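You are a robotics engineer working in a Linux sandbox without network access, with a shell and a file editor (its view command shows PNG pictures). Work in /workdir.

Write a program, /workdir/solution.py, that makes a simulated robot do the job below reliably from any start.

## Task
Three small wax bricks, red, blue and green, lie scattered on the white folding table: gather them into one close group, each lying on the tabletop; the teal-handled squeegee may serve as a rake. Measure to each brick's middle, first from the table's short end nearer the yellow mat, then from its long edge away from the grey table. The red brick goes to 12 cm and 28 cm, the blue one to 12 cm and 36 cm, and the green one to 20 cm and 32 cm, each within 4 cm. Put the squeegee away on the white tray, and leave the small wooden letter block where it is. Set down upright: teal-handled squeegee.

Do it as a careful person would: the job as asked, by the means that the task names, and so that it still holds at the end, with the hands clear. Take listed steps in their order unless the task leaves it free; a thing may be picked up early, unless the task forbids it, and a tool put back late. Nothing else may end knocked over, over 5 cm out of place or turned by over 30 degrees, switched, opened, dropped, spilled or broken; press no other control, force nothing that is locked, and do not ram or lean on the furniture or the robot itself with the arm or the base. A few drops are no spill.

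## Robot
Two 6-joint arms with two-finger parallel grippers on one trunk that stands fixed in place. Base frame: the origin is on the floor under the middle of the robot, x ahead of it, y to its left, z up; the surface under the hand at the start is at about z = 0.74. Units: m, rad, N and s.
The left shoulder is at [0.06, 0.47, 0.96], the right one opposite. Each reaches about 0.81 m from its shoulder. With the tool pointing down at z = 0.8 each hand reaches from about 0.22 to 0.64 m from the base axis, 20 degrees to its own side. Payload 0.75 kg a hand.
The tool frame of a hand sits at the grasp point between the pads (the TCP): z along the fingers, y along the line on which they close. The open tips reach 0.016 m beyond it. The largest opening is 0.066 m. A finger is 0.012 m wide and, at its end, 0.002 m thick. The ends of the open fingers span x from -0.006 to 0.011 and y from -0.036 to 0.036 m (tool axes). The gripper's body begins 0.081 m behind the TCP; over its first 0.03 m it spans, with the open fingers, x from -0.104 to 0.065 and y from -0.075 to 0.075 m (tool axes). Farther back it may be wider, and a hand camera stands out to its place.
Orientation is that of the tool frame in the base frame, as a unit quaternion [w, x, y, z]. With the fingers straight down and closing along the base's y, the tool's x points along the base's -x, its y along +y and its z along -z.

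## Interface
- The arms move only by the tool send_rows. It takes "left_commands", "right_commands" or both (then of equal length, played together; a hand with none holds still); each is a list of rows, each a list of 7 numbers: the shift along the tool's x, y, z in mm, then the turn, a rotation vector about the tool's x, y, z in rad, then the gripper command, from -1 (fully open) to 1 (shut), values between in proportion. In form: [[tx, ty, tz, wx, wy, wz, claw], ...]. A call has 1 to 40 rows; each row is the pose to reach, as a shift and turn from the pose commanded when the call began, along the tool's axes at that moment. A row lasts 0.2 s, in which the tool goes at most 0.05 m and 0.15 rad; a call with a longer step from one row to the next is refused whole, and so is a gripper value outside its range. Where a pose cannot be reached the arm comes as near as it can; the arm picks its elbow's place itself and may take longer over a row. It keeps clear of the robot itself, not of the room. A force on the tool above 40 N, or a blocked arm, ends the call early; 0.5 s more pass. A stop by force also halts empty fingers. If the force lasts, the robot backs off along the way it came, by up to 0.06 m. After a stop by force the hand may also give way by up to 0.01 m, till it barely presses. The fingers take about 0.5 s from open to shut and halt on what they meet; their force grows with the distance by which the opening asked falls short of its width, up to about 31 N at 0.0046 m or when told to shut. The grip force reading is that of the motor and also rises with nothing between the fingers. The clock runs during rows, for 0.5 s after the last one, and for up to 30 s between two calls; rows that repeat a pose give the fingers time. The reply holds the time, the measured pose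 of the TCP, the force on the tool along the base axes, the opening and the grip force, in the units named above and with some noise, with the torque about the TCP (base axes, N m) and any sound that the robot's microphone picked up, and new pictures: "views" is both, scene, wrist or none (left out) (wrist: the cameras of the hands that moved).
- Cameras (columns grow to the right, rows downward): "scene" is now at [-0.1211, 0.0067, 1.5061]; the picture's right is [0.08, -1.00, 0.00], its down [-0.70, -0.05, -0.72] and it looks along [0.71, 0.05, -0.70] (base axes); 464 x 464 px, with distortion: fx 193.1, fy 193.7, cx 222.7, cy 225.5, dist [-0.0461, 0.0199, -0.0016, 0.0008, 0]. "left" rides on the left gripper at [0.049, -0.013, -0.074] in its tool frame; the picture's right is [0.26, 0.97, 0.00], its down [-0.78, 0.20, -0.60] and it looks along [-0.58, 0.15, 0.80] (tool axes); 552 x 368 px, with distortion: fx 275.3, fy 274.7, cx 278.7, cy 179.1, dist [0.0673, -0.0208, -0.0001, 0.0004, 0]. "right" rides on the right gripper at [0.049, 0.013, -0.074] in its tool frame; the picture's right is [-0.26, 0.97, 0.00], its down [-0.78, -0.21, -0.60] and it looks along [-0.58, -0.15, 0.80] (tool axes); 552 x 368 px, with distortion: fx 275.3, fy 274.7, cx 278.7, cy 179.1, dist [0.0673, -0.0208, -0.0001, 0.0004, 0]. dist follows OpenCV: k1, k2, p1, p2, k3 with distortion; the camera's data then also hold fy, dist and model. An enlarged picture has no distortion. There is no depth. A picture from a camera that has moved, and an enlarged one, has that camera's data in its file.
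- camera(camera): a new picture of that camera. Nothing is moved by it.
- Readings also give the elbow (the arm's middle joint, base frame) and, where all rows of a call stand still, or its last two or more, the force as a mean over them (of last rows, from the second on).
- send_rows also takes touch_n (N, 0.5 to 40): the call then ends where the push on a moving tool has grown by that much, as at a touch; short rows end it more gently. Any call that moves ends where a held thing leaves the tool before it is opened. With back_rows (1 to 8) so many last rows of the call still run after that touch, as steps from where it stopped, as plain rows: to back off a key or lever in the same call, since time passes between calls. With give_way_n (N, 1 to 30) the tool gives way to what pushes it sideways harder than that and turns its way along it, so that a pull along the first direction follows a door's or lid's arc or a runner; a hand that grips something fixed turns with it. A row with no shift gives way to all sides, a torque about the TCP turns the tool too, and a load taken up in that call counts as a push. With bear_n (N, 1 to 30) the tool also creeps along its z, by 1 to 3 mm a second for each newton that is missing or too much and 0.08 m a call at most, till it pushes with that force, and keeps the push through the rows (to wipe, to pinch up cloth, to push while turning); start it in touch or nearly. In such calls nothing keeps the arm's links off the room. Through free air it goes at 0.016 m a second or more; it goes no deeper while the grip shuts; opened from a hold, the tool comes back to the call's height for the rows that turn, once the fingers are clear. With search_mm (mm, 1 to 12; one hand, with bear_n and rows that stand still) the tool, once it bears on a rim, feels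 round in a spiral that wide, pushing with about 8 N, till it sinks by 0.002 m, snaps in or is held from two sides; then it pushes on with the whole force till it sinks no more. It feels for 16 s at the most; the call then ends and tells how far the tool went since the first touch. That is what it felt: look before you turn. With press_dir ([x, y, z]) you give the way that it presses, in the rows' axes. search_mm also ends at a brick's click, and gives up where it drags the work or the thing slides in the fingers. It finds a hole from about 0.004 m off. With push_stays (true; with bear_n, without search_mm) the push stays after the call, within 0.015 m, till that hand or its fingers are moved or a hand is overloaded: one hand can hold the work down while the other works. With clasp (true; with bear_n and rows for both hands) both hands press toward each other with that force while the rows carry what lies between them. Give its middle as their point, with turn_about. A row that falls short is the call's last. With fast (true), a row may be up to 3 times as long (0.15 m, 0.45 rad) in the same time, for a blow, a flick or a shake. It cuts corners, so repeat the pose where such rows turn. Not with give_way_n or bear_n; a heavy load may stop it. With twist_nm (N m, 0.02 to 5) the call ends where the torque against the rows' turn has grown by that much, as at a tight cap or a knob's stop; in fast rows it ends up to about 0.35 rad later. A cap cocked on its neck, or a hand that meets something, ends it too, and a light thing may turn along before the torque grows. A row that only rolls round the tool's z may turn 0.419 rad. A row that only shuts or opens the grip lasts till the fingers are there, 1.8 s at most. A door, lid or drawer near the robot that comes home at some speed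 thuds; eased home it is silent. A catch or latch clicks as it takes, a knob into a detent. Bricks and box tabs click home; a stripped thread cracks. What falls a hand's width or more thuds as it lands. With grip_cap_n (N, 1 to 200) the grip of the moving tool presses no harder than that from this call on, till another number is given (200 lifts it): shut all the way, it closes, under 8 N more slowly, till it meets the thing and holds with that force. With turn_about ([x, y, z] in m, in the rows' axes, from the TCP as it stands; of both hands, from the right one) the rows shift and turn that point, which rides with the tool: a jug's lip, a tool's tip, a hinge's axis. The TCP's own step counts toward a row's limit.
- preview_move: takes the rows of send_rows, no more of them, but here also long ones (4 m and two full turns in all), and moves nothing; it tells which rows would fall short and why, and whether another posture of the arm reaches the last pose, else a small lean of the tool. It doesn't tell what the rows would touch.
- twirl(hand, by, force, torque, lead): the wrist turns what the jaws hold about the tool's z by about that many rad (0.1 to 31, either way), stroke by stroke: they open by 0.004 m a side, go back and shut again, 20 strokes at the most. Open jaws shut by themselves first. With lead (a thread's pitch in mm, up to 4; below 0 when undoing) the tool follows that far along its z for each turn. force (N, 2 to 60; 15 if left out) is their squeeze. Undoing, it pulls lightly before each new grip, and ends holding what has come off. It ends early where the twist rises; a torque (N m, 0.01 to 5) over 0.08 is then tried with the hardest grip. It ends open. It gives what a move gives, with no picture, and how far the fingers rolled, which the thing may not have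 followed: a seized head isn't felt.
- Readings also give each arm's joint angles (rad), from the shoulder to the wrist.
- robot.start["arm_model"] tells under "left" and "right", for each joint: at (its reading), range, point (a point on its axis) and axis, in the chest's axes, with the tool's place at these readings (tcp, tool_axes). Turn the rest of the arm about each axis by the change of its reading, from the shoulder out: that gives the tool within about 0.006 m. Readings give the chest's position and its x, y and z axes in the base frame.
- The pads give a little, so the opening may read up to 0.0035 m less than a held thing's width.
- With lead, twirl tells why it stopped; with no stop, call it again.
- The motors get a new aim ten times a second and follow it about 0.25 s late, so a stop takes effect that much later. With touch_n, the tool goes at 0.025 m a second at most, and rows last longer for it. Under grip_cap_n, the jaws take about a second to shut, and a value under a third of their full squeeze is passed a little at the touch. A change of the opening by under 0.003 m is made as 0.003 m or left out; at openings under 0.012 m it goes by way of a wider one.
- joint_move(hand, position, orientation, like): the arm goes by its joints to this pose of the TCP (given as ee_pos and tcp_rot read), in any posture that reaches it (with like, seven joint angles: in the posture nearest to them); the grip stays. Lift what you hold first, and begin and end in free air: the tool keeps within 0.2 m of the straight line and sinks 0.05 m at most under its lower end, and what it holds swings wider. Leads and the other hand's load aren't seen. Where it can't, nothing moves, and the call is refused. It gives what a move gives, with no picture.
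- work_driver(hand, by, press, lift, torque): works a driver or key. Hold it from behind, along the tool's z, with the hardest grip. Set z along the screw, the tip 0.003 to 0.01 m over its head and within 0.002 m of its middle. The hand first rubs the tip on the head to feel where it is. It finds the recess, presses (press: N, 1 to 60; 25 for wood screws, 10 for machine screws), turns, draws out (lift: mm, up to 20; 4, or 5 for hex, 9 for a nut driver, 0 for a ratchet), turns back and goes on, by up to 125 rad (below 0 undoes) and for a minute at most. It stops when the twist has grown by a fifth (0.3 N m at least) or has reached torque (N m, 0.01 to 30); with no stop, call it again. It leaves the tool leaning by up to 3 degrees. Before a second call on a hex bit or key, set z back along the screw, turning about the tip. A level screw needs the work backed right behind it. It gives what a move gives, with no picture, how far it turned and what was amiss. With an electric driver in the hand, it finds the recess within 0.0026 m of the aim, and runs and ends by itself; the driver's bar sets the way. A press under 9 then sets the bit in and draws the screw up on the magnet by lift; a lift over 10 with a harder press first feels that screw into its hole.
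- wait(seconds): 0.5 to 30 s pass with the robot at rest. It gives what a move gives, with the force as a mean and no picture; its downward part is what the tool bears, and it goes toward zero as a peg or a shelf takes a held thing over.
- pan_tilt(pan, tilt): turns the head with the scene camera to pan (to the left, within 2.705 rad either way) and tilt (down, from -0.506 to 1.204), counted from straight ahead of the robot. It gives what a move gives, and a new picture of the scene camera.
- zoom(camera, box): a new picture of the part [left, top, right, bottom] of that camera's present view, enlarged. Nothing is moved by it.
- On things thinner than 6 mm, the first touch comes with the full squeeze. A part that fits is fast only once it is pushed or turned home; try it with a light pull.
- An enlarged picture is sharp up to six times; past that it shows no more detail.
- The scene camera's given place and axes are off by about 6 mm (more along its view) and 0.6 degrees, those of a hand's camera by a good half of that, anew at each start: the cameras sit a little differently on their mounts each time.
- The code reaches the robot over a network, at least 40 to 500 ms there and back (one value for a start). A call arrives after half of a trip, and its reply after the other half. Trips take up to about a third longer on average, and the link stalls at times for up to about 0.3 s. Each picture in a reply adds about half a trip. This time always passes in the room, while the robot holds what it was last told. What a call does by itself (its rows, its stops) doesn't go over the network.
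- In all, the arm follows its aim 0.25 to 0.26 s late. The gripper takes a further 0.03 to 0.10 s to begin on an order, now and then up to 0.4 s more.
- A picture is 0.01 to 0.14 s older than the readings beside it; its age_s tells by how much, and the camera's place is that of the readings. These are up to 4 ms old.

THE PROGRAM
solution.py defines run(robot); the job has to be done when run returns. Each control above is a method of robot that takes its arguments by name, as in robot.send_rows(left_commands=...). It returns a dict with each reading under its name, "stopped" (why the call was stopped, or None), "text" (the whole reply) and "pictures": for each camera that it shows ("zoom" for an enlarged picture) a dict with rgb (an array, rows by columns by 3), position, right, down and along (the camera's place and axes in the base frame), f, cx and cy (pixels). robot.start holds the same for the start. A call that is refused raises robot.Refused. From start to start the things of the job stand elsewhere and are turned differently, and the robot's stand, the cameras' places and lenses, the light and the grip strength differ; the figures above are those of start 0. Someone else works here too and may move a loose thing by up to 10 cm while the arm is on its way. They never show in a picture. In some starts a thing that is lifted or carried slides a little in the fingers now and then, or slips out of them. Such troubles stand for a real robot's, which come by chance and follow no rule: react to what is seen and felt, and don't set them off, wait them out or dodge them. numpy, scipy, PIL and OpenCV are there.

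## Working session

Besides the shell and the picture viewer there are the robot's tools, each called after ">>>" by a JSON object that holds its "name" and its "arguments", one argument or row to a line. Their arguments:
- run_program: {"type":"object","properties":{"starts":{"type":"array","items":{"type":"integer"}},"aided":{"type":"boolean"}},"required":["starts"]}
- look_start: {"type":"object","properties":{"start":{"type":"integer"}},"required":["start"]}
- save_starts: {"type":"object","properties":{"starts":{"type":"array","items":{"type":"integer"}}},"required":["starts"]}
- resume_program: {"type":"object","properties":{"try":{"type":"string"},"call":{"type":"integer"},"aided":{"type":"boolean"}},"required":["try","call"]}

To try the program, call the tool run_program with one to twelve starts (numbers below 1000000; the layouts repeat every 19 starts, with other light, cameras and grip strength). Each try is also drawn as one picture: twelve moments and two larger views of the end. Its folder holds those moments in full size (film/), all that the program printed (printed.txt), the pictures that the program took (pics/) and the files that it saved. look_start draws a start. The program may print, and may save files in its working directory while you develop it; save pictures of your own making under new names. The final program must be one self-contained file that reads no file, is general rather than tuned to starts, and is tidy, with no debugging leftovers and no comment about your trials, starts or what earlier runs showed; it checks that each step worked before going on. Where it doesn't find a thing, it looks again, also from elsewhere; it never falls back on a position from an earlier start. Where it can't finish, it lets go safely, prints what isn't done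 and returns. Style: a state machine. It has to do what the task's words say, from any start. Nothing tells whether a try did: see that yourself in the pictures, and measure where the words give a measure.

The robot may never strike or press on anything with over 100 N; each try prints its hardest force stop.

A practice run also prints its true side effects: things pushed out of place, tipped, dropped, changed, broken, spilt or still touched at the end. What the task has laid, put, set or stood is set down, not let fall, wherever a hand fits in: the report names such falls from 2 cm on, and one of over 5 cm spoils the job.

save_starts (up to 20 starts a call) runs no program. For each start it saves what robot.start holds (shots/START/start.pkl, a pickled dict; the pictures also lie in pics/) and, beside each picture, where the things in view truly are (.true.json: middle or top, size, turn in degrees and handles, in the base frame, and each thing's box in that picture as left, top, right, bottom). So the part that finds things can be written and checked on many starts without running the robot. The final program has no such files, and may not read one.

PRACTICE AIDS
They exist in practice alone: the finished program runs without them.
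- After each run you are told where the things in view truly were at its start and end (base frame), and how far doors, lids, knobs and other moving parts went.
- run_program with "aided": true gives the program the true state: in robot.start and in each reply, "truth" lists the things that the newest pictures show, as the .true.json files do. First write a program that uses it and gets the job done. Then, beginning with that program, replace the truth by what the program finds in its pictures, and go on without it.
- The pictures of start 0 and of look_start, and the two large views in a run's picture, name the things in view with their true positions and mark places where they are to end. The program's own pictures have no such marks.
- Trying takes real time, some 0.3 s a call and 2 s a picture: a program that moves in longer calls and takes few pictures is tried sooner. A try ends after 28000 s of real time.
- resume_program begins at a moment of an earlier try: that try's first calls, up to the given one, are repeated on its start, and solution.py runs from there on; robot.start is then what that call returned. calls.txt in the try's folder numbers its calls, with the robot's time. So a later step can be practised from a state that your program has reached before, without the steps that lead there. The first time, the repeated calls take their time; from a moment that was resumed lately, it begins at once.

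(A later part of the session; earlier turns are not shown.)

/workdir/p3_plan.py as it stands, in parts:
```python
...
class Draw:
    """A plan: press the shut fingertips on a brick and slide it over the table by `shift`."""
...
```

```bash
cd /workdir; cat p2_arm.py p3_plan.py
```

```text
# ----------------------------------------------------------------------- arm

class Arm:
    """Kinematics and motion of one arm, with the joints' friction taken up ahead of each move."""

    JOINTS = [0, 1, 3, 4, 5, 6]
    FULL_OPENING = 0.066
    WRIST_TO_TCP = 0.2
    ARM_LENGTH = 0.606

    def __init__(self, robot, side):
        self.robot, self.side = robot, side
        start = robot.start
        model = start["arm_model"][side]
        chest, origin = np.array(start["chest axes"]).T, np.array(start["chest position"])
        self.zero = np.array(model["at"])[self.JOINTS]
        self.limits = np.array(model["range"])[self.JOINTS]
        self.points = np.array(model["point"])[self.JOINTS] @ chest.T + origin
        axes = np.array(model["axis"])[self.JOINTS] @ chest.T
        self.axes = axes / np.linalg.norm(axes, axis=1, keepdims=True)
        self.tcp_zero = chest @ model["tcp"] + origin
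        self.rot_zero = Rotation.from_matrix(chest @ np.array(model["tool_axes"]).T).as_matrix()
        self.shoulder = self.points[1]
        self.slack = np.zeros(6)
        self.claw = -1.0
        self.read(start)
        self.aim = self.pos, self.rot

    def read(self, reply):
        w, x, y, z = reply[self.side + "_tcp_rot"]
        self.pos = np.array(reply[self.side + "_ee_pos"])
        self.rot = Rotation.from_quat([x, y, z, w]).as_matrix()
        self.joints = np.array(reply[self.side + "_joint angles"])[self.JOINTS]
        self.opening = reply[self.side + "_opening"]
        self.lifted_by = reply[self.side + "_wrist_force"][2]
        self.stopped = reply["stopped"]

    def forward(self, joints):
        """The tool's place and axes, and the Jacobian."""
        rot, shift, points, axes = np.eye(3), np.zeros(3), [], []
        for point, axis, step in zip(self.points, self.axes, turn(self.axes * (joints - self.zero)[:, None])):
            points.append(rot @ point + shift)
            axes.append(rot @ axis)
            shift = shift + rot @ (point - step @ point)
            rot = rot @ step
        pos = rot @ self.tcp_zero + shift
        return pos, rot @ self.rot_zero, np.vstack([np.cross(axes, pos - np.array(points)).T, np.array(axes).T])

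    def inverse(self, pos, rot, seed):
        joints = seed.copy()
        for _ in range(40):
            p, r, jacobian = self.forward(joints)
            error = np.r_[pos - p, turn_of(rot @ r.T)]
            if np.abs(error).max() < 2e-5:
                break
            step = np.linalg.solve(jacobian.T @ jacobian + 1e-6 * np.eye(6), jacobian.T @ error)
            joints += step * min(1.0, 0.4 / np.abs(step).max())
            joints[2] = max(joints[2], 0.15)
        return joints

    def stretch(self, pos, rot):
        return np.linalg.norm(pos - self.WRIST_TO_TCP * rot[..., 2] - self.shoulder, axis=-1)

    def reach_at(self, rise, strained):
        """How far out the wrist may go at `rise` over the shoulder, with the elbow bent and the shoulder short of its stop."""
        stretch, upper_arm = (0.59, 0.185) if strained else (0.578, 0.23)
        link = self.ARM_LENGTH / 2
        drop = np.clip(link * np.sin(upper_arm) - rise, 0, link)
        return np.minimum(np.sqrt(stretch ** 2 - rise ** 2), link * np.cos(upper_arm) + np.sqrt(link ** 2 - drop ** 2))

    def at_ease(self, pos, rot, strained=False, sideways=False):
        """For a stack of poses: which lie well inside the reach and the wrist's range (if `strained`, only just).

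        The wrist bends down, or if allowed `sideways`."""
        span = pos - self.WRIST_TO_TCP * rot[:, :, 2] - self.shoulder
        stretch, bearing = np.linalg.norm(span, axis=1), np.arctan2(span[:, 1], span[:, 0])
        pitch = np.arcsin(span[:, 2] / stretch) - np.arccos(np.minimum(stretch / self.ARM_LENGTH, 1))
        forearm = turn(np.outer(bearing, UP)) @ turn(np.outer(pitch, [0, -1, 0]))
        along, aside, up = (rot[:, None, :, 2] @ forearm)[:, 0].T
        roll = np.abs(wrap(np.arctan2(-rot[:, 1, 0], -rot[:, 0, 0]) - bearing))
        leaning = rot[:, 2, 2] > -0.99
        if sideways:
            bent = (np.hypot(aside, up) > 0.18) & (up < 0.6 * np.abs(aside))
        else:
            bent = ~leaning | (rot[:, 2, 2] < np.sin(pitch - 0.3 + 0.1 * strained))
        within = (stretch > 0.19) & (np.hypot(span[:, 0], span[:, 1]) < self.reach_at(span[:, 2], strained))
        return within & bent & (along > -0.416) & (roll < np.where(leaning, 2.0, 2.75))

    def drawn_in(self, pos, rot, strained=False):
        """`pos`, shifted towards the shoulder as far as is needed to keep the arm bent."""
        span = pos - self.WRIST_TO_TCP * rot[:, 2] - self.shoulder
        excess = np.hypot(*span[:2]) - self.reach_at(span[2], strained) + (0.0 if strained else 0.005)
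        return pos - max(excess, 0.0) * towards(heading_of(span))

    def posture(self, pos, rot):
        """Joint angles for a pose, elbow up and wrist bent down or sideways; None where it is out of reach."""
        if not 0.15 < self.stretch(pos, rot) < 0.595:
            return None
        wrist = pos - self.WRIST_TO_TCP * rot[:, 2]
        swing = wrap(heading_of(wrist - self.shoulder) - heading_of(self.points[4] - self.shoulder))
        seed = self.zero.copy()
        seed[0] += swing * self.axes[0, 2]
        seed[5] += turn_of((yawed(swing) @ self.rot_zero).T @ rot)[2] * (self.axes[5] @ self.rot_zero[:, 2])
        joints = self.inverse(pos, rot, seed)
        joints[[3, 5]] = wrap(joints[[3, 5]] + np.pi * (joints[4] < 0))
        joints[4] = abs(joints[4])
        inside = np.all(joints > self.limits[:, 0] + 0.01) and np.all(joints < self.limits[:, 1] - 0.01)
        return joints if inside and joints[4] > 0.08 and abs(joints[3]) < 2.4 else None

    def _slack_range(self, pos):
        """How far each joint's command must lead before the joint follows, backward and forward."""
        shoulder = 0.002 + 0.048 * min(flat_distance(pos, self.shoulder), 0.58)
        return (-np.array([0.002, shoulder, 0.008, 0.003, 0.004, 0.003]),
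                np.array([0.002, 0.010, 0.010, 0.003, 0.004, 0.003]))

    def _send(self, rows):
        try:
            self.read(self.robot.send_rows(**{self.side + "_commands": [[float(v) for v in row] for row in rows]}))
        except self.robot.Refused:
            self.stopped = "refused"
        if self.stopped:
            self.slack[:] = 0.0
            self.aim = self.pos, self.rot

    def move(self, pos, rot, pace=0.03, in_touch=False):
        """A straight move at `pace` m a row; False where it is out of reach or was stopped.

        In free air it counts from the reading, which takes out the last move's error; in touch from the last aim."""
        goal = self.posture(pos, rot)
        if goal is None:
            return False
        here, turned = self.aim if in_touch else (self.pos, self.rot)
        joints = start = self.inverse(here, turned, self.joints)
        count = int(max(np.linalg.norm(pos - here) / pace, np.abs(goal - start)[[0, 3, 5]].sum() / 0.11,
                        np.linalg.norm(turn_of(turned.T @ rot)) / 0.09)) + 1
        aims = [self.forward(joints + self.slack)[:2]]
        for share in np.arange(1, count + 1) / count:
            place = here + share * (pos - here)
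            reached = self.inverse(place, self.forward(start + share * (goal - start))[1], joints)
            self.slack = np.clip(self.slack + 12 * (reached - joints), *self._slack_range(place))
            joints = reached
            (p, r), (q, s) = aims[-1], self.forward(joints + self.slack)[:2]
            parts = int(max(np.linalg.norm(q - p) / 0.045, np.linalg.norm(turn_of(r.T @ s)) / 0.135)) + 1
            aims += [(p + (q - p) * k / parts, r @ turn(turn_of(r.T @ s) * k / parts)) for k in range(1, parts + 1)]
        self.aim = pos, rot
        for first in range(0, len(aims) - 1, 20):
            p, r = aims[first]
            self._send([[*(1000 * r.T @ (q - p)), *turn_of(r.T @ s), self.claw] for q, s in aims[first + 1:first + 21]])
            if self.stopped:
                return False
        return True

    def touch_down(self, depth, way=-UP):
        """Step along `way` until the tool bears on something; False where it doesn't within `depth`."""
        free = np.clip(self.lifted_by, 4.0, 6.5)
        count = int(np.ceil(depth / 0.003))
        for _ in range(count):
            pos, rot = self.aim
            if not self.move(self.drawn_in(pos + depth / count * way, rot, strained=True), rot, in_touch=True):
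                return bool(self.stopped)
            if self.lifted_by > free + 4.0 or self.pos[2] - self.aim[0][2] > 0.015:
                return True
        return False

    def ease_off(self, lift=0.0):
        """Stop pressing on what the tool touches, and rise by `lift`."""
        self.move(self.drawn_in(self.pos + lift * UP, self.aim[1], strained=True), self.aim[1], in_touch=True)

    def settle(self, pos, rot, pace=0.03):
        """Move, and correct once what the soft joints leave over."""
        return self.move(pos, rot, pace) and (np.linalg.norm(self.pos - pos) < 0.005 or self.move(pos, rot, pace))

    def set_opening(self, width):
        self.claw = float(np.clip(1 - 2 * width / self.FULL_OPENING, -1, 1))
        self._send([[0] * 6 + [self.claw]] * 2)


# ------------------------------------------------------------------ planning

GOALS = {"red": (0.12, 0.28), "blue": (0.12, 0.36), "green": (0.20, 0.32)}
TRAY_FLOOR = 0.012
PAD = np.array([0.0025, 0.0, 0.008])
TIP = np.array([0.0025, 0.0, 0.016])
HALF_TURN = yawed(np.pi)


def hand_points(opening):
    """Points on the fingers, the camera, the gripper's body and the wrist, in the tool's frame."""
    fingers = [(x, side * y, 0.016 - d) for d in (0, 0.01, 0.02, 0.035, 0.05, 0.07) for side in (-1, 1)
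               for x in (-0.006 - 0.2 * d, 0.011 + 0.2 * d) for y in (opening / 2, opening / 2 + 0.003 + 0.45 * d)]
    camera = [(x, y, -0.062) for x in (0.04, 0.06) for y in (-0.022, 0.022)]
    body = [(x, y, -0.081) for x in np.linspace(-0.104, 0.065, 7) for y in np.linspace(-0.075, 0.075, 6)]
    wrist = [(*(0.05 * towards(a)[:2]), z) for a in np.arange(6) * np.pi / 3 for z in (-0.15, -0.21)]
    return np.array(fingers + camera + body + wrist)


OPEN_HAND, SHUT_HAND = hand_points(Arm.FULL_OPENING), hand_points(0.0)


def hull_points(name):
    """Points round the lower and the upper rim of a thing."""
    size = KINDS[name].size
    return np.array([(x, y, z) for x in np.linspace(-0.5, 0.5, int(size[0] / 0.02) + 2)
                     for y in (-0.5, 0, 0.5) for z in (-0.5, 0.5)]) * size


def clearance(points, pos, rot, obstacles):
    """For a stack of poses: the least distance from `points`, which ride with the pose, to an obstacle."""
    placed = pos[:, None] + points @ rot.transpose(0, 2, 1)
    return np.min([thing.clearance(placed).min(axis=1) for thing in obstacles], axis=0)


def crowding(gap):
    return np.where(gap > 0.005, 150 * np.maximum(0.025 - gap, 0), np.inf)


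def straining(arm, pos, rot):
    """For a stack of tool poses: the cost of a long reach and of a flat lean."""
    return 35 * np.maximum(arm.stretch(pos, rot) - 0.55, 0) + 1.5 * np.arccos(np.clip(-rot[:, 2, 2], -1, 1)) ** 2


def cheapest(plans):
    return min(filter(None, plans), key=lambda plan: plan.cost, default=None)


class Grip:
    """An arm's hold across a thing's short side, `back` from its middle, the fingers leaning along its long side.

    `pos` and `rot` are the tool's pose in the thing's frame."""

    def __init__(self, arm, name, lean, back=0.0):
        self.arm, self.name, self.lean, self.back = arm, name, lean, back
        height = 0.03 + 0.025 * lean if name == "squeegee" else 0.003 + 0.008 * np.cos(lean) + 0.0085 * np.sin(lean)
        self.rot = tool_axes(0.0, lean)
        self.pos = np.array([-back, 0.0, height - KINDS[name].size[2] / 2]) - self.rot @ PAD
        self.key = (name, arm.side, round(lean, 1))

    def tool(self, pos, rot):
        return pos + rot @ self.pos, rot @ self.rot

    def held(self):
        """The pose of the thing in the fingers."""
        rot = self.arm.rot @ self.rot.T
        return self.arm.pos - rot @ self.pos, rot

    def costs(self, pos, rot, obstacles):
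        """How awkward this grip is for each of a stack of the thing's poses; infinite where it won't do."""
        pos, rot = self.tool(pos, rot)
        costs = np.full(len(pos), np.inf)
        fine = self.arm.at_ease(pos, rot, sideways=self.back > 0)
        if fine.any():
            pos, rot = pos[fine], rot[fine]
            gap = np.min([clearance(OPEN_HAND, pos - back * rot[:, :, 2], rot, obstacles) for back in (0, 0.04)], axis=0)
            costs[fine] = crowding(gap) + straining(self.arm, pos, rot) + 150 * self.back
        return costs


class Poses:
    """Poses in which a thing might be left, each with a cost."""

    def __init__(self, name, places, headings, costs, obstacles):
        self.pos = np.repeat(np.array(places), len(headings), axis=0)
        self.rot = np.tile(turn(np.outer(headings, UP)), (len(places), 1, 1))
        self.costs = np.ravel(costs) + crowding(clearance(hull_points(name), self.pos, self.rot, obstacles) - 0.004)

    def costs_for(self, grip, obstacles, flipped=False):
        costs, fine = self.costs.copy(), np.isfinite(self.costs)
        costs[fine] += grip.costs(self.pos[fine], self.rot[fine] @ HALF_TURN if flipped else self.rot[fine], obstacles)
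        return costs


class Carry:
    """A plan: take `thing` with `grip` and set it down as `target`; to rake, lead it from there through the poses of `stroke`."""

    def __init__(self, grip, thing, target, final, cost, stroke=()):
        self.grip, self.thing, self.target, self.final, self.cost, self.stroke = grip, thing, target, final, cost, stroke
        self.arm, self.key, self.detours = grip.arm, grip.key, 0


class Draw:
    """A plan: press the shut fingertips on a brick and slide it over the table by `shift`."""

    LEANS = np.array([tool_axes(0.0, lean) for lean in np.radians(np.arange(8, 45, 2))])
    EDGE = TIP + [0.0085, 0, 0]

    def __init__(self, arm, thing, swing):
        self.arm, self.thing, self.swing = arm, thing, swing
        self.key, self.spot, self.shift, self.cost = (thing.name, arm.side, "draw", swing), None, None, np.inf

    def aim_at(self, thing):
        """Choose the spot on the brick's top, near its middle if the arm allows: the tool's pose there, and its cost."""
        outward = towards(heading_of(thing.pos - self.arm.shoulder))
        to_edge = 1 / np.max(np.abs(outward @ thing.rot) / (thing.size / 2))
        inward = np.arange(0, to_edge - 0.004, 0.002)
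        spots = thing.height / 2 * UP - np.outer(inward, outward)
        pos, rot, costs = self.tool(thing.pos + spots)
        costs += 60 * inward + 400 * np.maximum(0.016 - (to_edge - inward), 0)
        best = costs.argmin()
        self.spot = spots[best]
        return pos[best], rot[best], costs[best]

    def tool(self, places):
< truncated lines 305-355 >
...rds(a) for radius in (0.007, 0.014) for a in np.arange(8) * np.pi / 4]
        costs = np.add.outer(150 * np.linalg.norm(shifts, axis=1), 0.1 * np.abs(np.sin(2 * np.array(headings))))
        return Poses(name, self.goal(name) + shifts, headings, costs, self.obstacles(name))

    def free_poses(self, name, places, costs, headings=np.arange(18) * np.pi / 9):
        """Poses on the tabletop that leave the other things and their goals free."""
        inside = self.from_edge(places) > KINDS[name].size[0] / 2 + 0.015
        goals = [Thing(other, self.goal(other), np.eye(3), size=(0.06, 0.06, 0.018)) for other in BRICKS if other != name
                 and not (other in self.things and flat_distance(self.things[other].pos, self.goal(other)) < 0.04)]
        return Poses(name, places[inside], headings, np.repeat(costs[inside], len(headings)), self.obstacles(name) + goals)

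    def poses_round(self, name, middle, radius, step):
        """Free poses within `radius` of `middle`, the nearer the cheaper."""
        offsets = np.arange(-radius, radius + 1e-6, step)
        shifts = np.array([[x, y, 0.0] for x in offsets for y in offsets if np.hypot(x, y) < radius + 1e-6])
        places = np.r_[middle[:2], TABLE_Z + KINDS[name].size[2] / 2] + shifts
        return self.free_poses(name, places, np.linalg.norm(places - self.things[name].pos, axis=1))

    def pick(self, grip):
        """The cost of taking the thing with this grip, and its pose turned the way that suits."""
        thing = self.things[grip.name]
        if thing.tipped:
            return np.inf, thing
        rots = np.array([thing.rot, thing.rot @ HALF_TURN])
        obstacles = self.obstacles(grip.name, "tray" if self.over_tray(thing.pos) else None)
        costs = grip.costs(np.array([thing.pos] * 2), rots, obstacles)
        costs += 0.1 * (1 - rots[:, :, 0] @ towards(heading_of(thing.pos - grip.arm.shoulder)))
        return costs.min() + 2 * self.failures[grip.key], Thing(grip.name, thing.pos, rots[costs.argmin()])

    def place(self, grip, poses, rot):
        """The cheapest of `poses` for a thing now turned as `rot`: its cost and the thing set down there."""
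        costs = poses.costs_for(grip, self.obstacles(grip.name)) + 0.2 * (1 - poses.rot[:, :, 0] @ rot[:, 0])
        best = costs.argmin()
        return costs[best], Thing(grip.name, poses.pos[best], poses.rot[best])

    def carry(self, name, poses, final):
        best, plan = np.inf, None
        for grip in self.grips(name):
            cost, thing = self.pick(grip)
            if cost < best:
                more, target = self.place(grip, poses, thing.rot)
                if cost + more < best:
                    best, plan = cost + more, Carry(grip, thing, target, final, cost + more)
        return plan

    def onward(self, name, spots):
        """What it costs to carry the thing to its goal from each of `spots`."""
        goals, obstacles = self.goal_poses(name), self.obstacles(name)
        costs = np.full(len(spots.costs), np.inf)
        for grip in self.grips(name):
            last = goals.costs_for(grip, obstacles).min()
            if np.isfinite(last):
                for flipped in (False, True):
                    costs = np.minimum(costs, last + spots.costs_for(grip, obstacles, flipped))
        return costs + self.ANOTHER_MOVE

    def relay(self, name):
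        """A carry to a place between the arms from which another grip gets the thing to its goal."""
        if not any(np.isfinite(self.pick(grip)[0]) for grip in self.grips(name)):
            return None
        spots = self.poses_round(name, self.MIDDLE, 0.225, 0.025)
        spots.costs = self.onward(name, spots) + np.linalg.norm(spots.pos - self.goal(name), axis=1)
        return self.carry(name, spots, False)

    def draw(self, name):
        """A slide to the goal, to a place from which a grip gets it there, or at least nearer."""
        thing, goal, obstacles = self.things[name], self.goal(name), self.obstacles(name)
        places = thing.pos + np.array([length * towards(a) for length in np.arange(0.04, 0.25, 0.025) for a in np.arange(24) * np.pi / 12])
        goals, spots = self.goal_poses(name, [thing.heading]), self.free_poses(name, places, np.zeros(len(places)), [thing.heading])
        left_to_go = np.linalg.norm(spots.pos - goal, axis=1)
        ends = np.vstack([goals.pos, spots.pos])
        shifts = (ends - thing.pos) * [1, 1, 0]
        costs = np.r_[goals.costs, np.minimum(self.onward(name, spots) + left_to_go, 8 + spots.costs + 30 * left_to_go)]
        slides = thing.pos + (shifts[:, None] * np.linspace(0.1, 0.9, 9)[:, None]).reshape(-1, 3)
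        gaps = clearance(hull_points(name), np.vstack([thing.pos, slides]), thing.rot[None], obstacles)
        costs += 1 + 4 * np.linalg.norm(shifts, axis=1) + 0.7 * crowding(gaps[1:].reshape(len(ends), -1).min(axis=1) + max(0.01 - gaps[0], 0))
        best = None
        for plan in (Draw(arm, thing, swing) for arm in self.arms for swing in (0, -0.4, 0.4)):
            own = plan.aim_at(thing)[2] + 0.5 * abs(plan.swing) + 2 * self.failures[plan.key]
            if not np.isfinite(own):
                continue
            totals = own + costs + 0.5 * plan.tool(ends + plan.spot)[2]
            for index in np.argsort(totals)[:6]:
                pos, rot, strain = plan.tool(thing.pos + plan.spot + np.outer(np.linspace(0, 1, 8), shifts[index]))
                cost = totals[index] + 0.5 * crowding(clearance(SHUT_HAND, pos, rot, obstacles).min())
                if cost < plan.cost and np.isfinite(strain).all():
                    plan.shift, plan.cost = shifts[index], cost
            best = plan if plan.cost < (best.cost if best else np.inf) else best
        return best

    def beyond_reach(self, places):
        return np.min([np.linalg.norm((places - arm.shoulder)[..., :2], axis=-1) for arm in self.arms], axis=0) - self.FINGER_REACH

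    def stroke(self, grip, brick):
        """The cost and the poses of the best sideways sweep by which the squeegee's far end brings a brick nearer."""
        obstacles, (length, thickness, height) = self.obstacles(brick.name, grip.name), KINDS[grip.name].size
        bearing, travel = heading_of(brick.pos - grip.arm.shoulder), np.arange(12) * 0.025
        best = np.inf, ()
        for side, swing, bend in product((-1, 1), np.radians(np.arange(-10, 41, 5)), (0.0, 1.0, 2.0)):
            rots = turn(np.outer(bearing + side * (swing + bend * travel), UP))
            outward, face = rots[:, :, 0], side * rots[:, :, 1]
            steps = travel[1] * (face - 0.1 * outward)
            path = brick.pos + np.cumsum(steps, axis=0) - steps[0]
            corner = brick.rot @ (np.sign(-face[0] @ brick.rot) * brick.size / 2)
            # The brick rolls over the corner that the blade meets first, so the blade must reach past it by that much more.
            cover = 0.028 + (max(corner @ outward[0] + 0.026, 0) if corner @ outward[0] < 0.008 else 0)
            gaps = np.r_[0.018 - corner @ face[0], np.full(len(travel) - 1, 0.026)]
            places = path - (length / 2 - cover) * outward - (gaps + thickness / 2)[:, None] * face + (height - brick.height) / 2 * UP
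            room = np.min([self.from_edge(path) - 0.1] + [thing.clearance(path) - 0.03 for thing in obstacles], axis=0)
            room = np.minimum(room + max(0.015 - room[0], 0), clearance(hull_points(grip.name), places, rots, obstacles))
            costs = np.maximum.accumulate(grip.costs(places, rots, obstacles) + crowding(room))
            left_to_go = np.maximum(self.beyond_reach(path), -0.03)
            costs += np.where(left_to_go < left_to_go[0] - 0.015, 100 * left_to_go + 5 * travel, np.inf)
            end = costs.argmin()
            if costs[end] < best[0]:
                stroke = [Thing(grip.name, place, rot) for place, rot in zip(places[:end + 1], rots)]
                best = costs[end], stroke + [Thing(grip.name, places[end] - 0.02 * face[end], rots[end])]
        return best

    def rake(self, name):
        """A stroke with the squeegee, held by its end; where it can't be taken so, first a carry that turns it."""
        plans = []
        for grip in (grip for grip in self.grips("squeegee") if grip.back):
            cost, stroke = self.stroke(grip, self.things[name])
            more, thing = self.pick(grip)
            if np.isfinite(cost + more):
                plans.append(Carry(grip, thing, stroke[0], False, cost + more, stroke[1:]))
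            elif np.isfinite(cost):
                spots, obstacles = self.poses_round(grip.name, self.MIDDLE, 0.225, 0.025), self.obstacles(grip.name)
                spots.costs = cost + np.minimum(spots.costs_for(grip, obstacles), spots.costs_for(grip, obstacles, flipped=True))
                plans.append(self.carry(grip.name, spots, False))
        return cheapest(plans)

    def next_move(self, name):
        direct = self.carry(name, self.goal_poses(name), True)
        if direct and direct.cost < 2.0:
            return direct
        slides = name in BRICKS and not self.over_tray(self.things[name].pos)
        plan = cheapest([direct, self.relay(name), slides and self.draw(name)])
        if slides and "squeegee" in self.things and self.beyond_reach(self.things[name].pos) > (0.025 if plan and self.tried(name) < 2 else -0.01):
            return self.rake(name) or plan
        return plan

    def in_the_way(self, name, place, movable, within):
        """The movable thing, other than the named one, that is nearest to `place` and within that distance."""
        gaps = {other: self.things[other].clearance(place) for other in movable if other != name}
        return min((other for other in gaps if gaps[other] < within), key=gaps.get, default=None)

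    def aside(self, name, away_from):
        """A carry that only takes a thing out of the way."""
        spots = self.poses_round(name, self.things[name].pos, 0.28, 0.04)
        spots.costs += np.where(np.linalg.norm(spots.pos - away_from, axis=1) > 0.16, 0, np.inf)
        return self.carry(name, spots, False)

    def next_plan(self, pending):
        """The thing to work on and the plan for it: the bricks first, clearing away what hinders them; then the squeegee."""
        bricks = [name for name in pending if name in BRICKS]
        blockers = {name: self.in_the_way(name, self.goal(name), pending, 0.035) for name in bricks}
        for name in bricks:
            plan = not blockers[name] and self.next_move(name)
            if plan:
                return name, plan
        for name in bricks:
            place = self.goal(name) if blockers[name] else self.things[name].pos
            blocker = self.in_the_way(name, place, pending, 0.1)
            plan = blocker and self.aside(blocker, place)
            if plan:
                return name, plan
        return "squeegee", self.next_move("squeegee") if "squeegee" in pending and "tray" in self.things else None

    def tried(self, name):
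        """How often the thing has been approached since it last moved."""
        return sum(count for key, count in self.failures.items() if key[0] == name)

    def forgive(self, name):
        self.failures = Counter({key: count for key, count in self.failures.items() if key[0] != name})

    def set_aside(self, plan, pos, rot):
        """Change the plan so that the thing in the hand goes to the free spot nearest to this pose."""
        spots = self.poses_round(plan.thing.name, pos, 0.15, 0.025)
        spots.costs += 100 * np.linalg.norm((spots.pos - pos)[:, :2], axis=1) + 15 * (1 - spots.rot[:, :, 0] @ rot[:, 0])
        cost, target = self.place(plan.grip, spots, rot)
        plan.final, plan.stroke = False, ()
        if np.isfinite(cost):
            plan.target = target

    def retarget(self, plan, offset, give_up):
        """A new place for a thing in the hand: its goal as things stand now, else the nearest free spot."""
        name, (pos, rot) = plan.thing.name, plan.grip.held()
        pos = pos - offset
        plan.detours += 1
        go_on = plan.final and (not give_up or flat_distance(pos, self.goal(name)) < 0.1)
        cost, target = self.place(plan.grip, self.goal_poses(name), rot) if go_on else (np.inf, None)
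        if np.isfinite(cost):
            plan.target = target
        else:
            self.set_aside(plan, pos, rot)

    def route(self, grip, start, end, leg):
        """Tool poses about `leg` apart by which a held thing goes from `start` to over `end`: low, and round things rather than over them."""
        if flat_distance(start[0], end[0]) < 0.02 and np.linalg.norm(turn_of(start[1].T @ end[1])) < 0.2:
            return []
        arm, obstacles = grip.arm, self.obstacles(grip.name)
        hull = np.vstack([(hull_points(grip.name) - grip.pos) @ turn([0, -droop, 0]) @ grip.rot for droop in {0.0, 6 * grip.back}])
        hand = hand_points(KINDS[grip.name].size[1])
        postures = [arm.posture(arm.drawn_in(pos, rot), rot) for pos, rot in (start, end)]
        if any(joints is None for joints in postures):
            return None
        shares, corners = np.linspace(0, 1, 21), [0, 4, 16, 20]
        rots = np.array([arm.forward(postures[0] + share * (postures[1] - postures[0]))[1] for share in shares])
        dips = np.maximum((hull @ end[1][2]).min() - (rots[:, 2] @ hull.T).min(axis=1) - 0.005, 0)
        hand_room = min(0.016, clearance(hand, np.array([start[0], end[0]]), rots[[0, -1]], self.fixtures).min())
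        sideways = towards(heading_of(end[0] - start[0]) + np.pi / 2)
        detours = (0.0, 0.04, -0.04, 0.08, -0.08, 0.13, -0.13)
        best, route = np.inf, None
        for lift, first, second in product((0.034, 0.039, 0.045, 0.06, 0.1, 0.13), detours, detours):
            cost = 25 * lift + 2 * (abs(first) + abs(second))
            if cost > best:
                continue
            turns = start[0] + np.outer(shares[corners], end[0] - start[0]) + np.outer([0, first, second, 0], sideways)
            turns[:, 2] = np.maximum(TABLE_Z + lift - (hull @ end[1][2]).min(), end[0][2] + 0.02)
            turns = np.array([arm.drawn_in(pos, rot) for pos, rot in zip(turns, rots[corners])])
            way = np.column_stack([np.interp(shares, shares[corners], turns[:, axis]) for axis in range(3)]) + np.outer(dips, UP)
            if arm.stretch(way, rots).min() < 0.2 or self.from_edge(turns[1:3]).min() < min(0.04, self.from_edge(turns[[0, 3]]).min()):
                continue
            cost += 300 * max(hand_room - clearance(hand, way, rots, obstacles).min(), 0.016 - clearance(hull, way, rots, obstacles).min(), 0)
            cost += 20 * max(0.012 - clearance(hull, way[2:-2] - 0.03 * UP, rots[2:-2], obstacles).min(), 0)
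            if cost < best:
                legs = np.r_[0, np.cumsum(np.linalg.norm(np.diff(way, axis=0), axis=1))] // leg
                best, route = cost, [(way[i], rots[i]) for i in range(len(way)) if i in corners or legs[i] > legs[i - 1]]
        return route
```

```bash
cd /workdir; ls runs/031_start215/pics | grep png | awk -F_ '$1>=150' | tr '\n' ' '; sed -n 140,196p runs/031_start215/calls.txt | tr '\n' ';'
```

```text
152_zoom.png 153_right.png 156_right.png 163_right.png 165_right.png 168_right.png 170_right.png 172_right.png 174_right.png 176_right.png 178_right.png 181_right.png 183_right.png 185_right.png 187_right.png 188_zoom.png 200_zoom.png 207_zoom.png 211_zoom.png 212_left.png 214_left.png 221_left.png 227_zoom.png 232_zoom.png 236_zoom.png 237_left.png 239_left.png 246_left.png 249_left.png 250_zoom.png 262_zoom.png 268_zoom.png 273_right.png 275_right.png 282_right.png 284_right.png 286_right.png 289_right.png 293_zoom.png 296_zoom.png 297_left.png 301_zoom.png 304_zoom.png 305_left.png 309_zoom.png 312_left.png 315_zoom.png 319_right.png 321_right.png 325_zoom.png 328_right.png 331_right.png 335_zoom.png 338_left.png 342_zoom.png 140 205.3 s send_rows;141 205.7 s camera;142 207.1 s send_rows;143 207.4 s camera;144 208.7 s send_rows;145 209.0 s camera;146 210.5 s send_rows;147 210.8 s camera;148 212.3 s send_rows;149 212.7 s camera;150 214.1 s send_rows;151 214.4 s camera;152 215.9 s send_rows;153 216.2 s camera;154 217.9 s send_rows;155 218.2 s camera;156 219.7 s send_rows;157 220.0 s camera;158 221.4 s send_rows;159 221.7 s camera;160 222.2 s zoom;161 224.3 s send_rows;162 225.3 s send_rows;163 226.3 s send_rows;164 227.3 s send_rows;165 228.4 s send_rows;166 229.7 s send_rows;167 230.7 s send_rows;168 231.9 s send_rows;169 233.1 s send_rows;170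 234.6 s send_rows;171 234.9 s zoom;172 236.1 s send_rows;173 237.7 s send_rows;174 239.2 s send_rows;175 244.0 s send_rows;176 245.6 s send_rows;177 245.9 s zoom;178 251.2 s send_rows;179 253.1 s send_rows;180 253.4 s zoom;181 254.7 s camera;182 256.4 s send_rows;183 256.7 s camera;184 258.5 s send_rows;185 259.6 s send_rows;186 260.6 s send_rows;187 261.7 s send_rows;188 262.7 s send_rows;189 264.6 s send_rows;190 265.0 s camera;191 266.3 s send_rows;192 267.3 s send_rows;193 268.4 s send_rows;194 269.8 s send_rows;195 270.1 s zoom;196 271.4 s send_rows;
```

```bash
cd /workdir; mkdir -p my; cat > mont.py <<'E'
import sys
from PIL import Image, ImageDraw
d=sys.argv[1]; cols=int(sys.argv[2]); w=int(sys.argv[3]); names=sys.argv[4:]
import glob
ims=[]
for n in names:
    f=glob.glob(f"{d}/pics/{n}_*.png")[0]
    im=Image.open(f).convert("RGB"); s=w/max(im.size); im=im.resize((int(im.width*s),int(im.height*s)))
    ImageDraw.Draw(im).text((4,4),f.split('/')[-1],fill=(255,0,0)); ims.append(im)
h=max(i.height for i in ims); rows=(len(ims)+cols-1)//cols
M=Image.new("RGB",(cols*w,rows*h))
for k,i in enumerate(ims): M.paste(i,((k%cols)*w,(k//cols)*h))
M.save("my/a.png")
E
python mont.py runs/031_start215 4 400 207 211 212 214 221 227 232 236 237 239 246 249 250 262 268 273
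```

```text
(no output)
```

View /workdir/my/a.png

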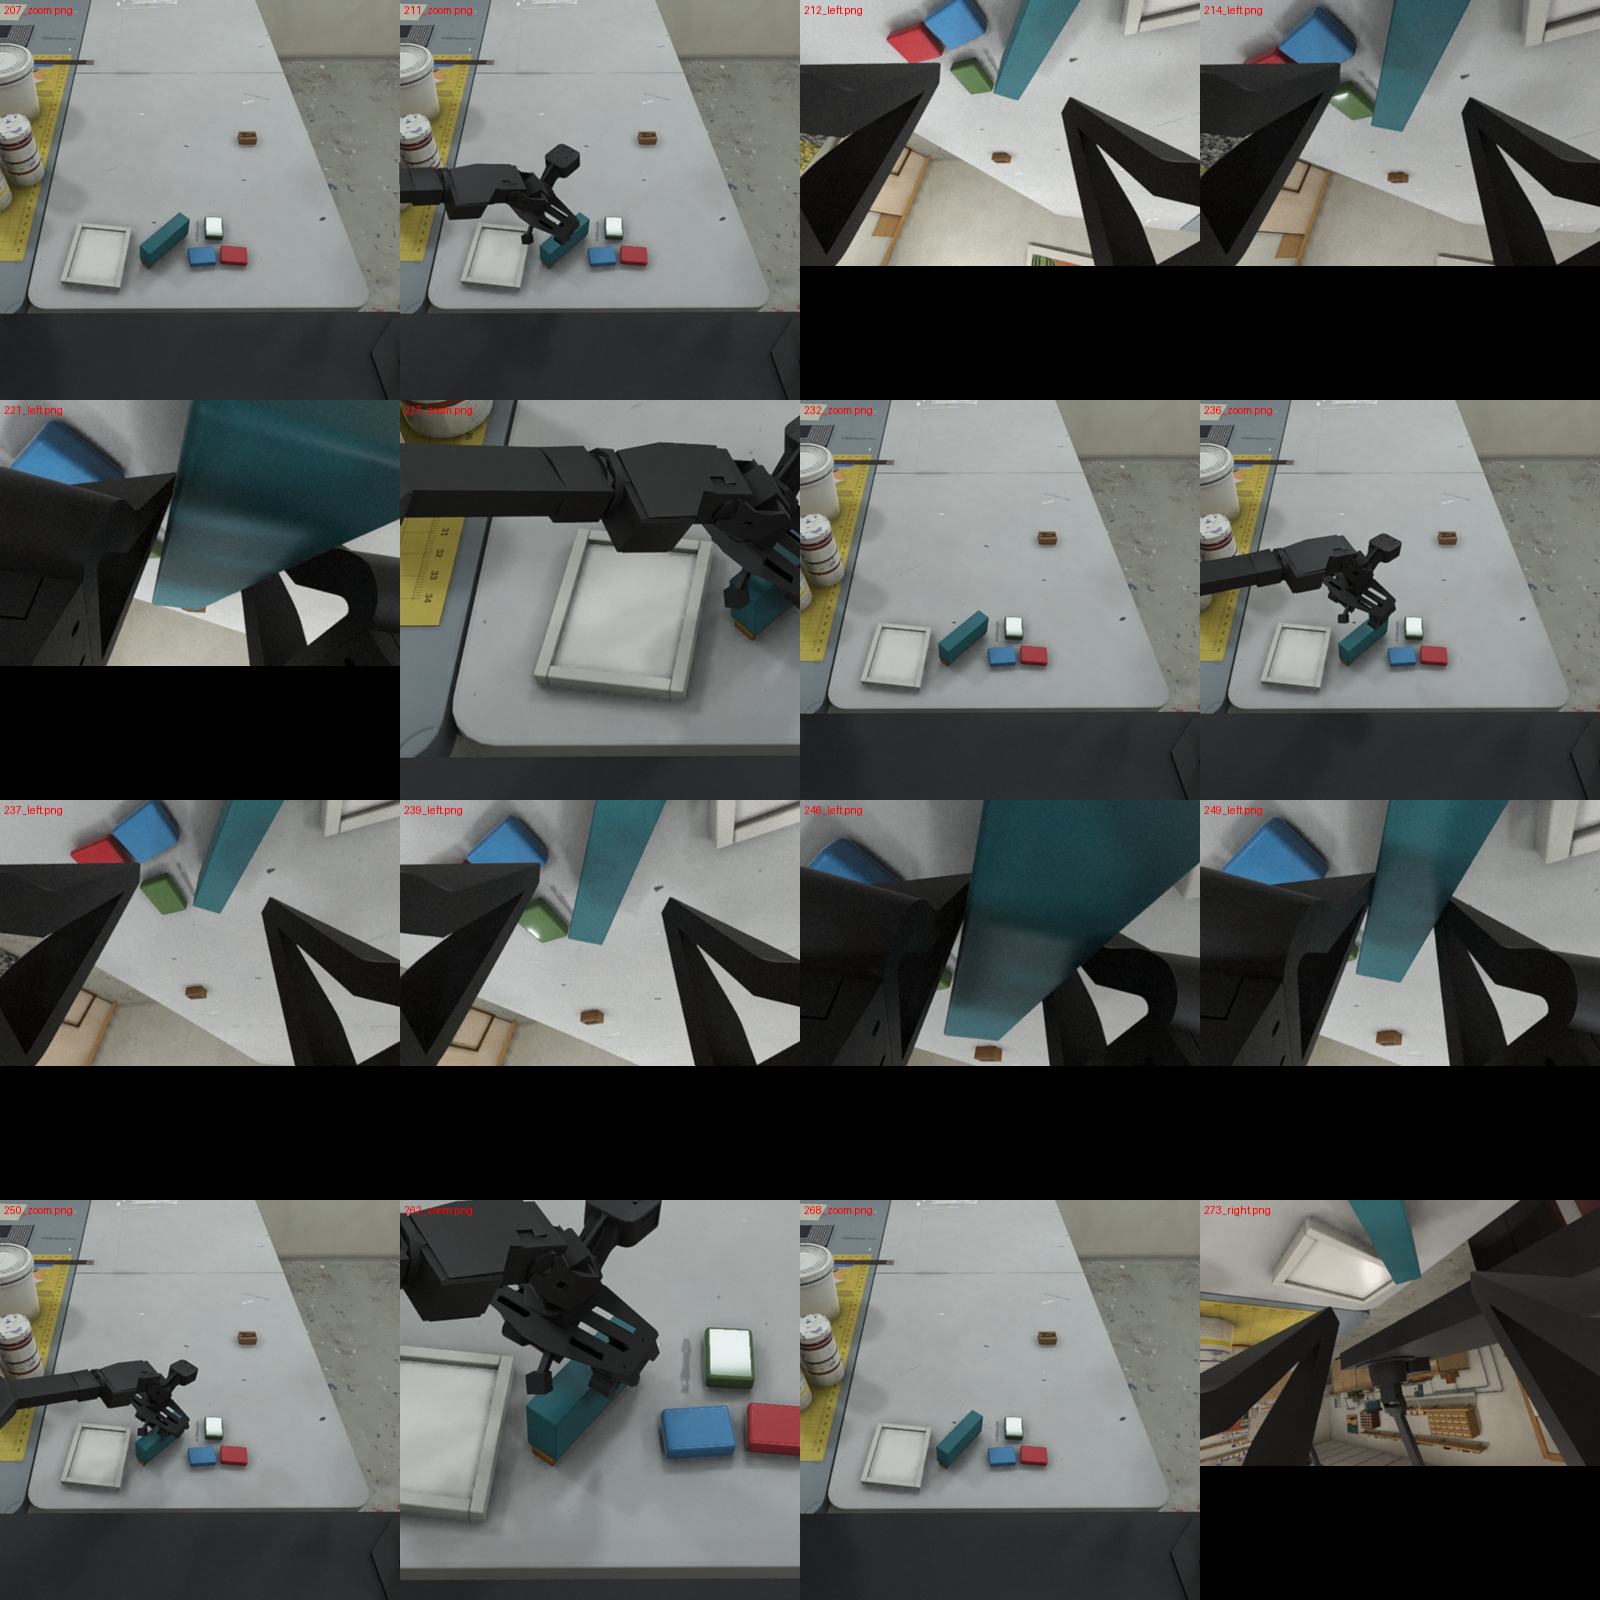

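```bash
cd /workdir; python mont.py runs/031_start215 4 400 268 273 275 282 284 286 289 293 296 297 301 304 305 309 312 315
```

```text
(no output)
```

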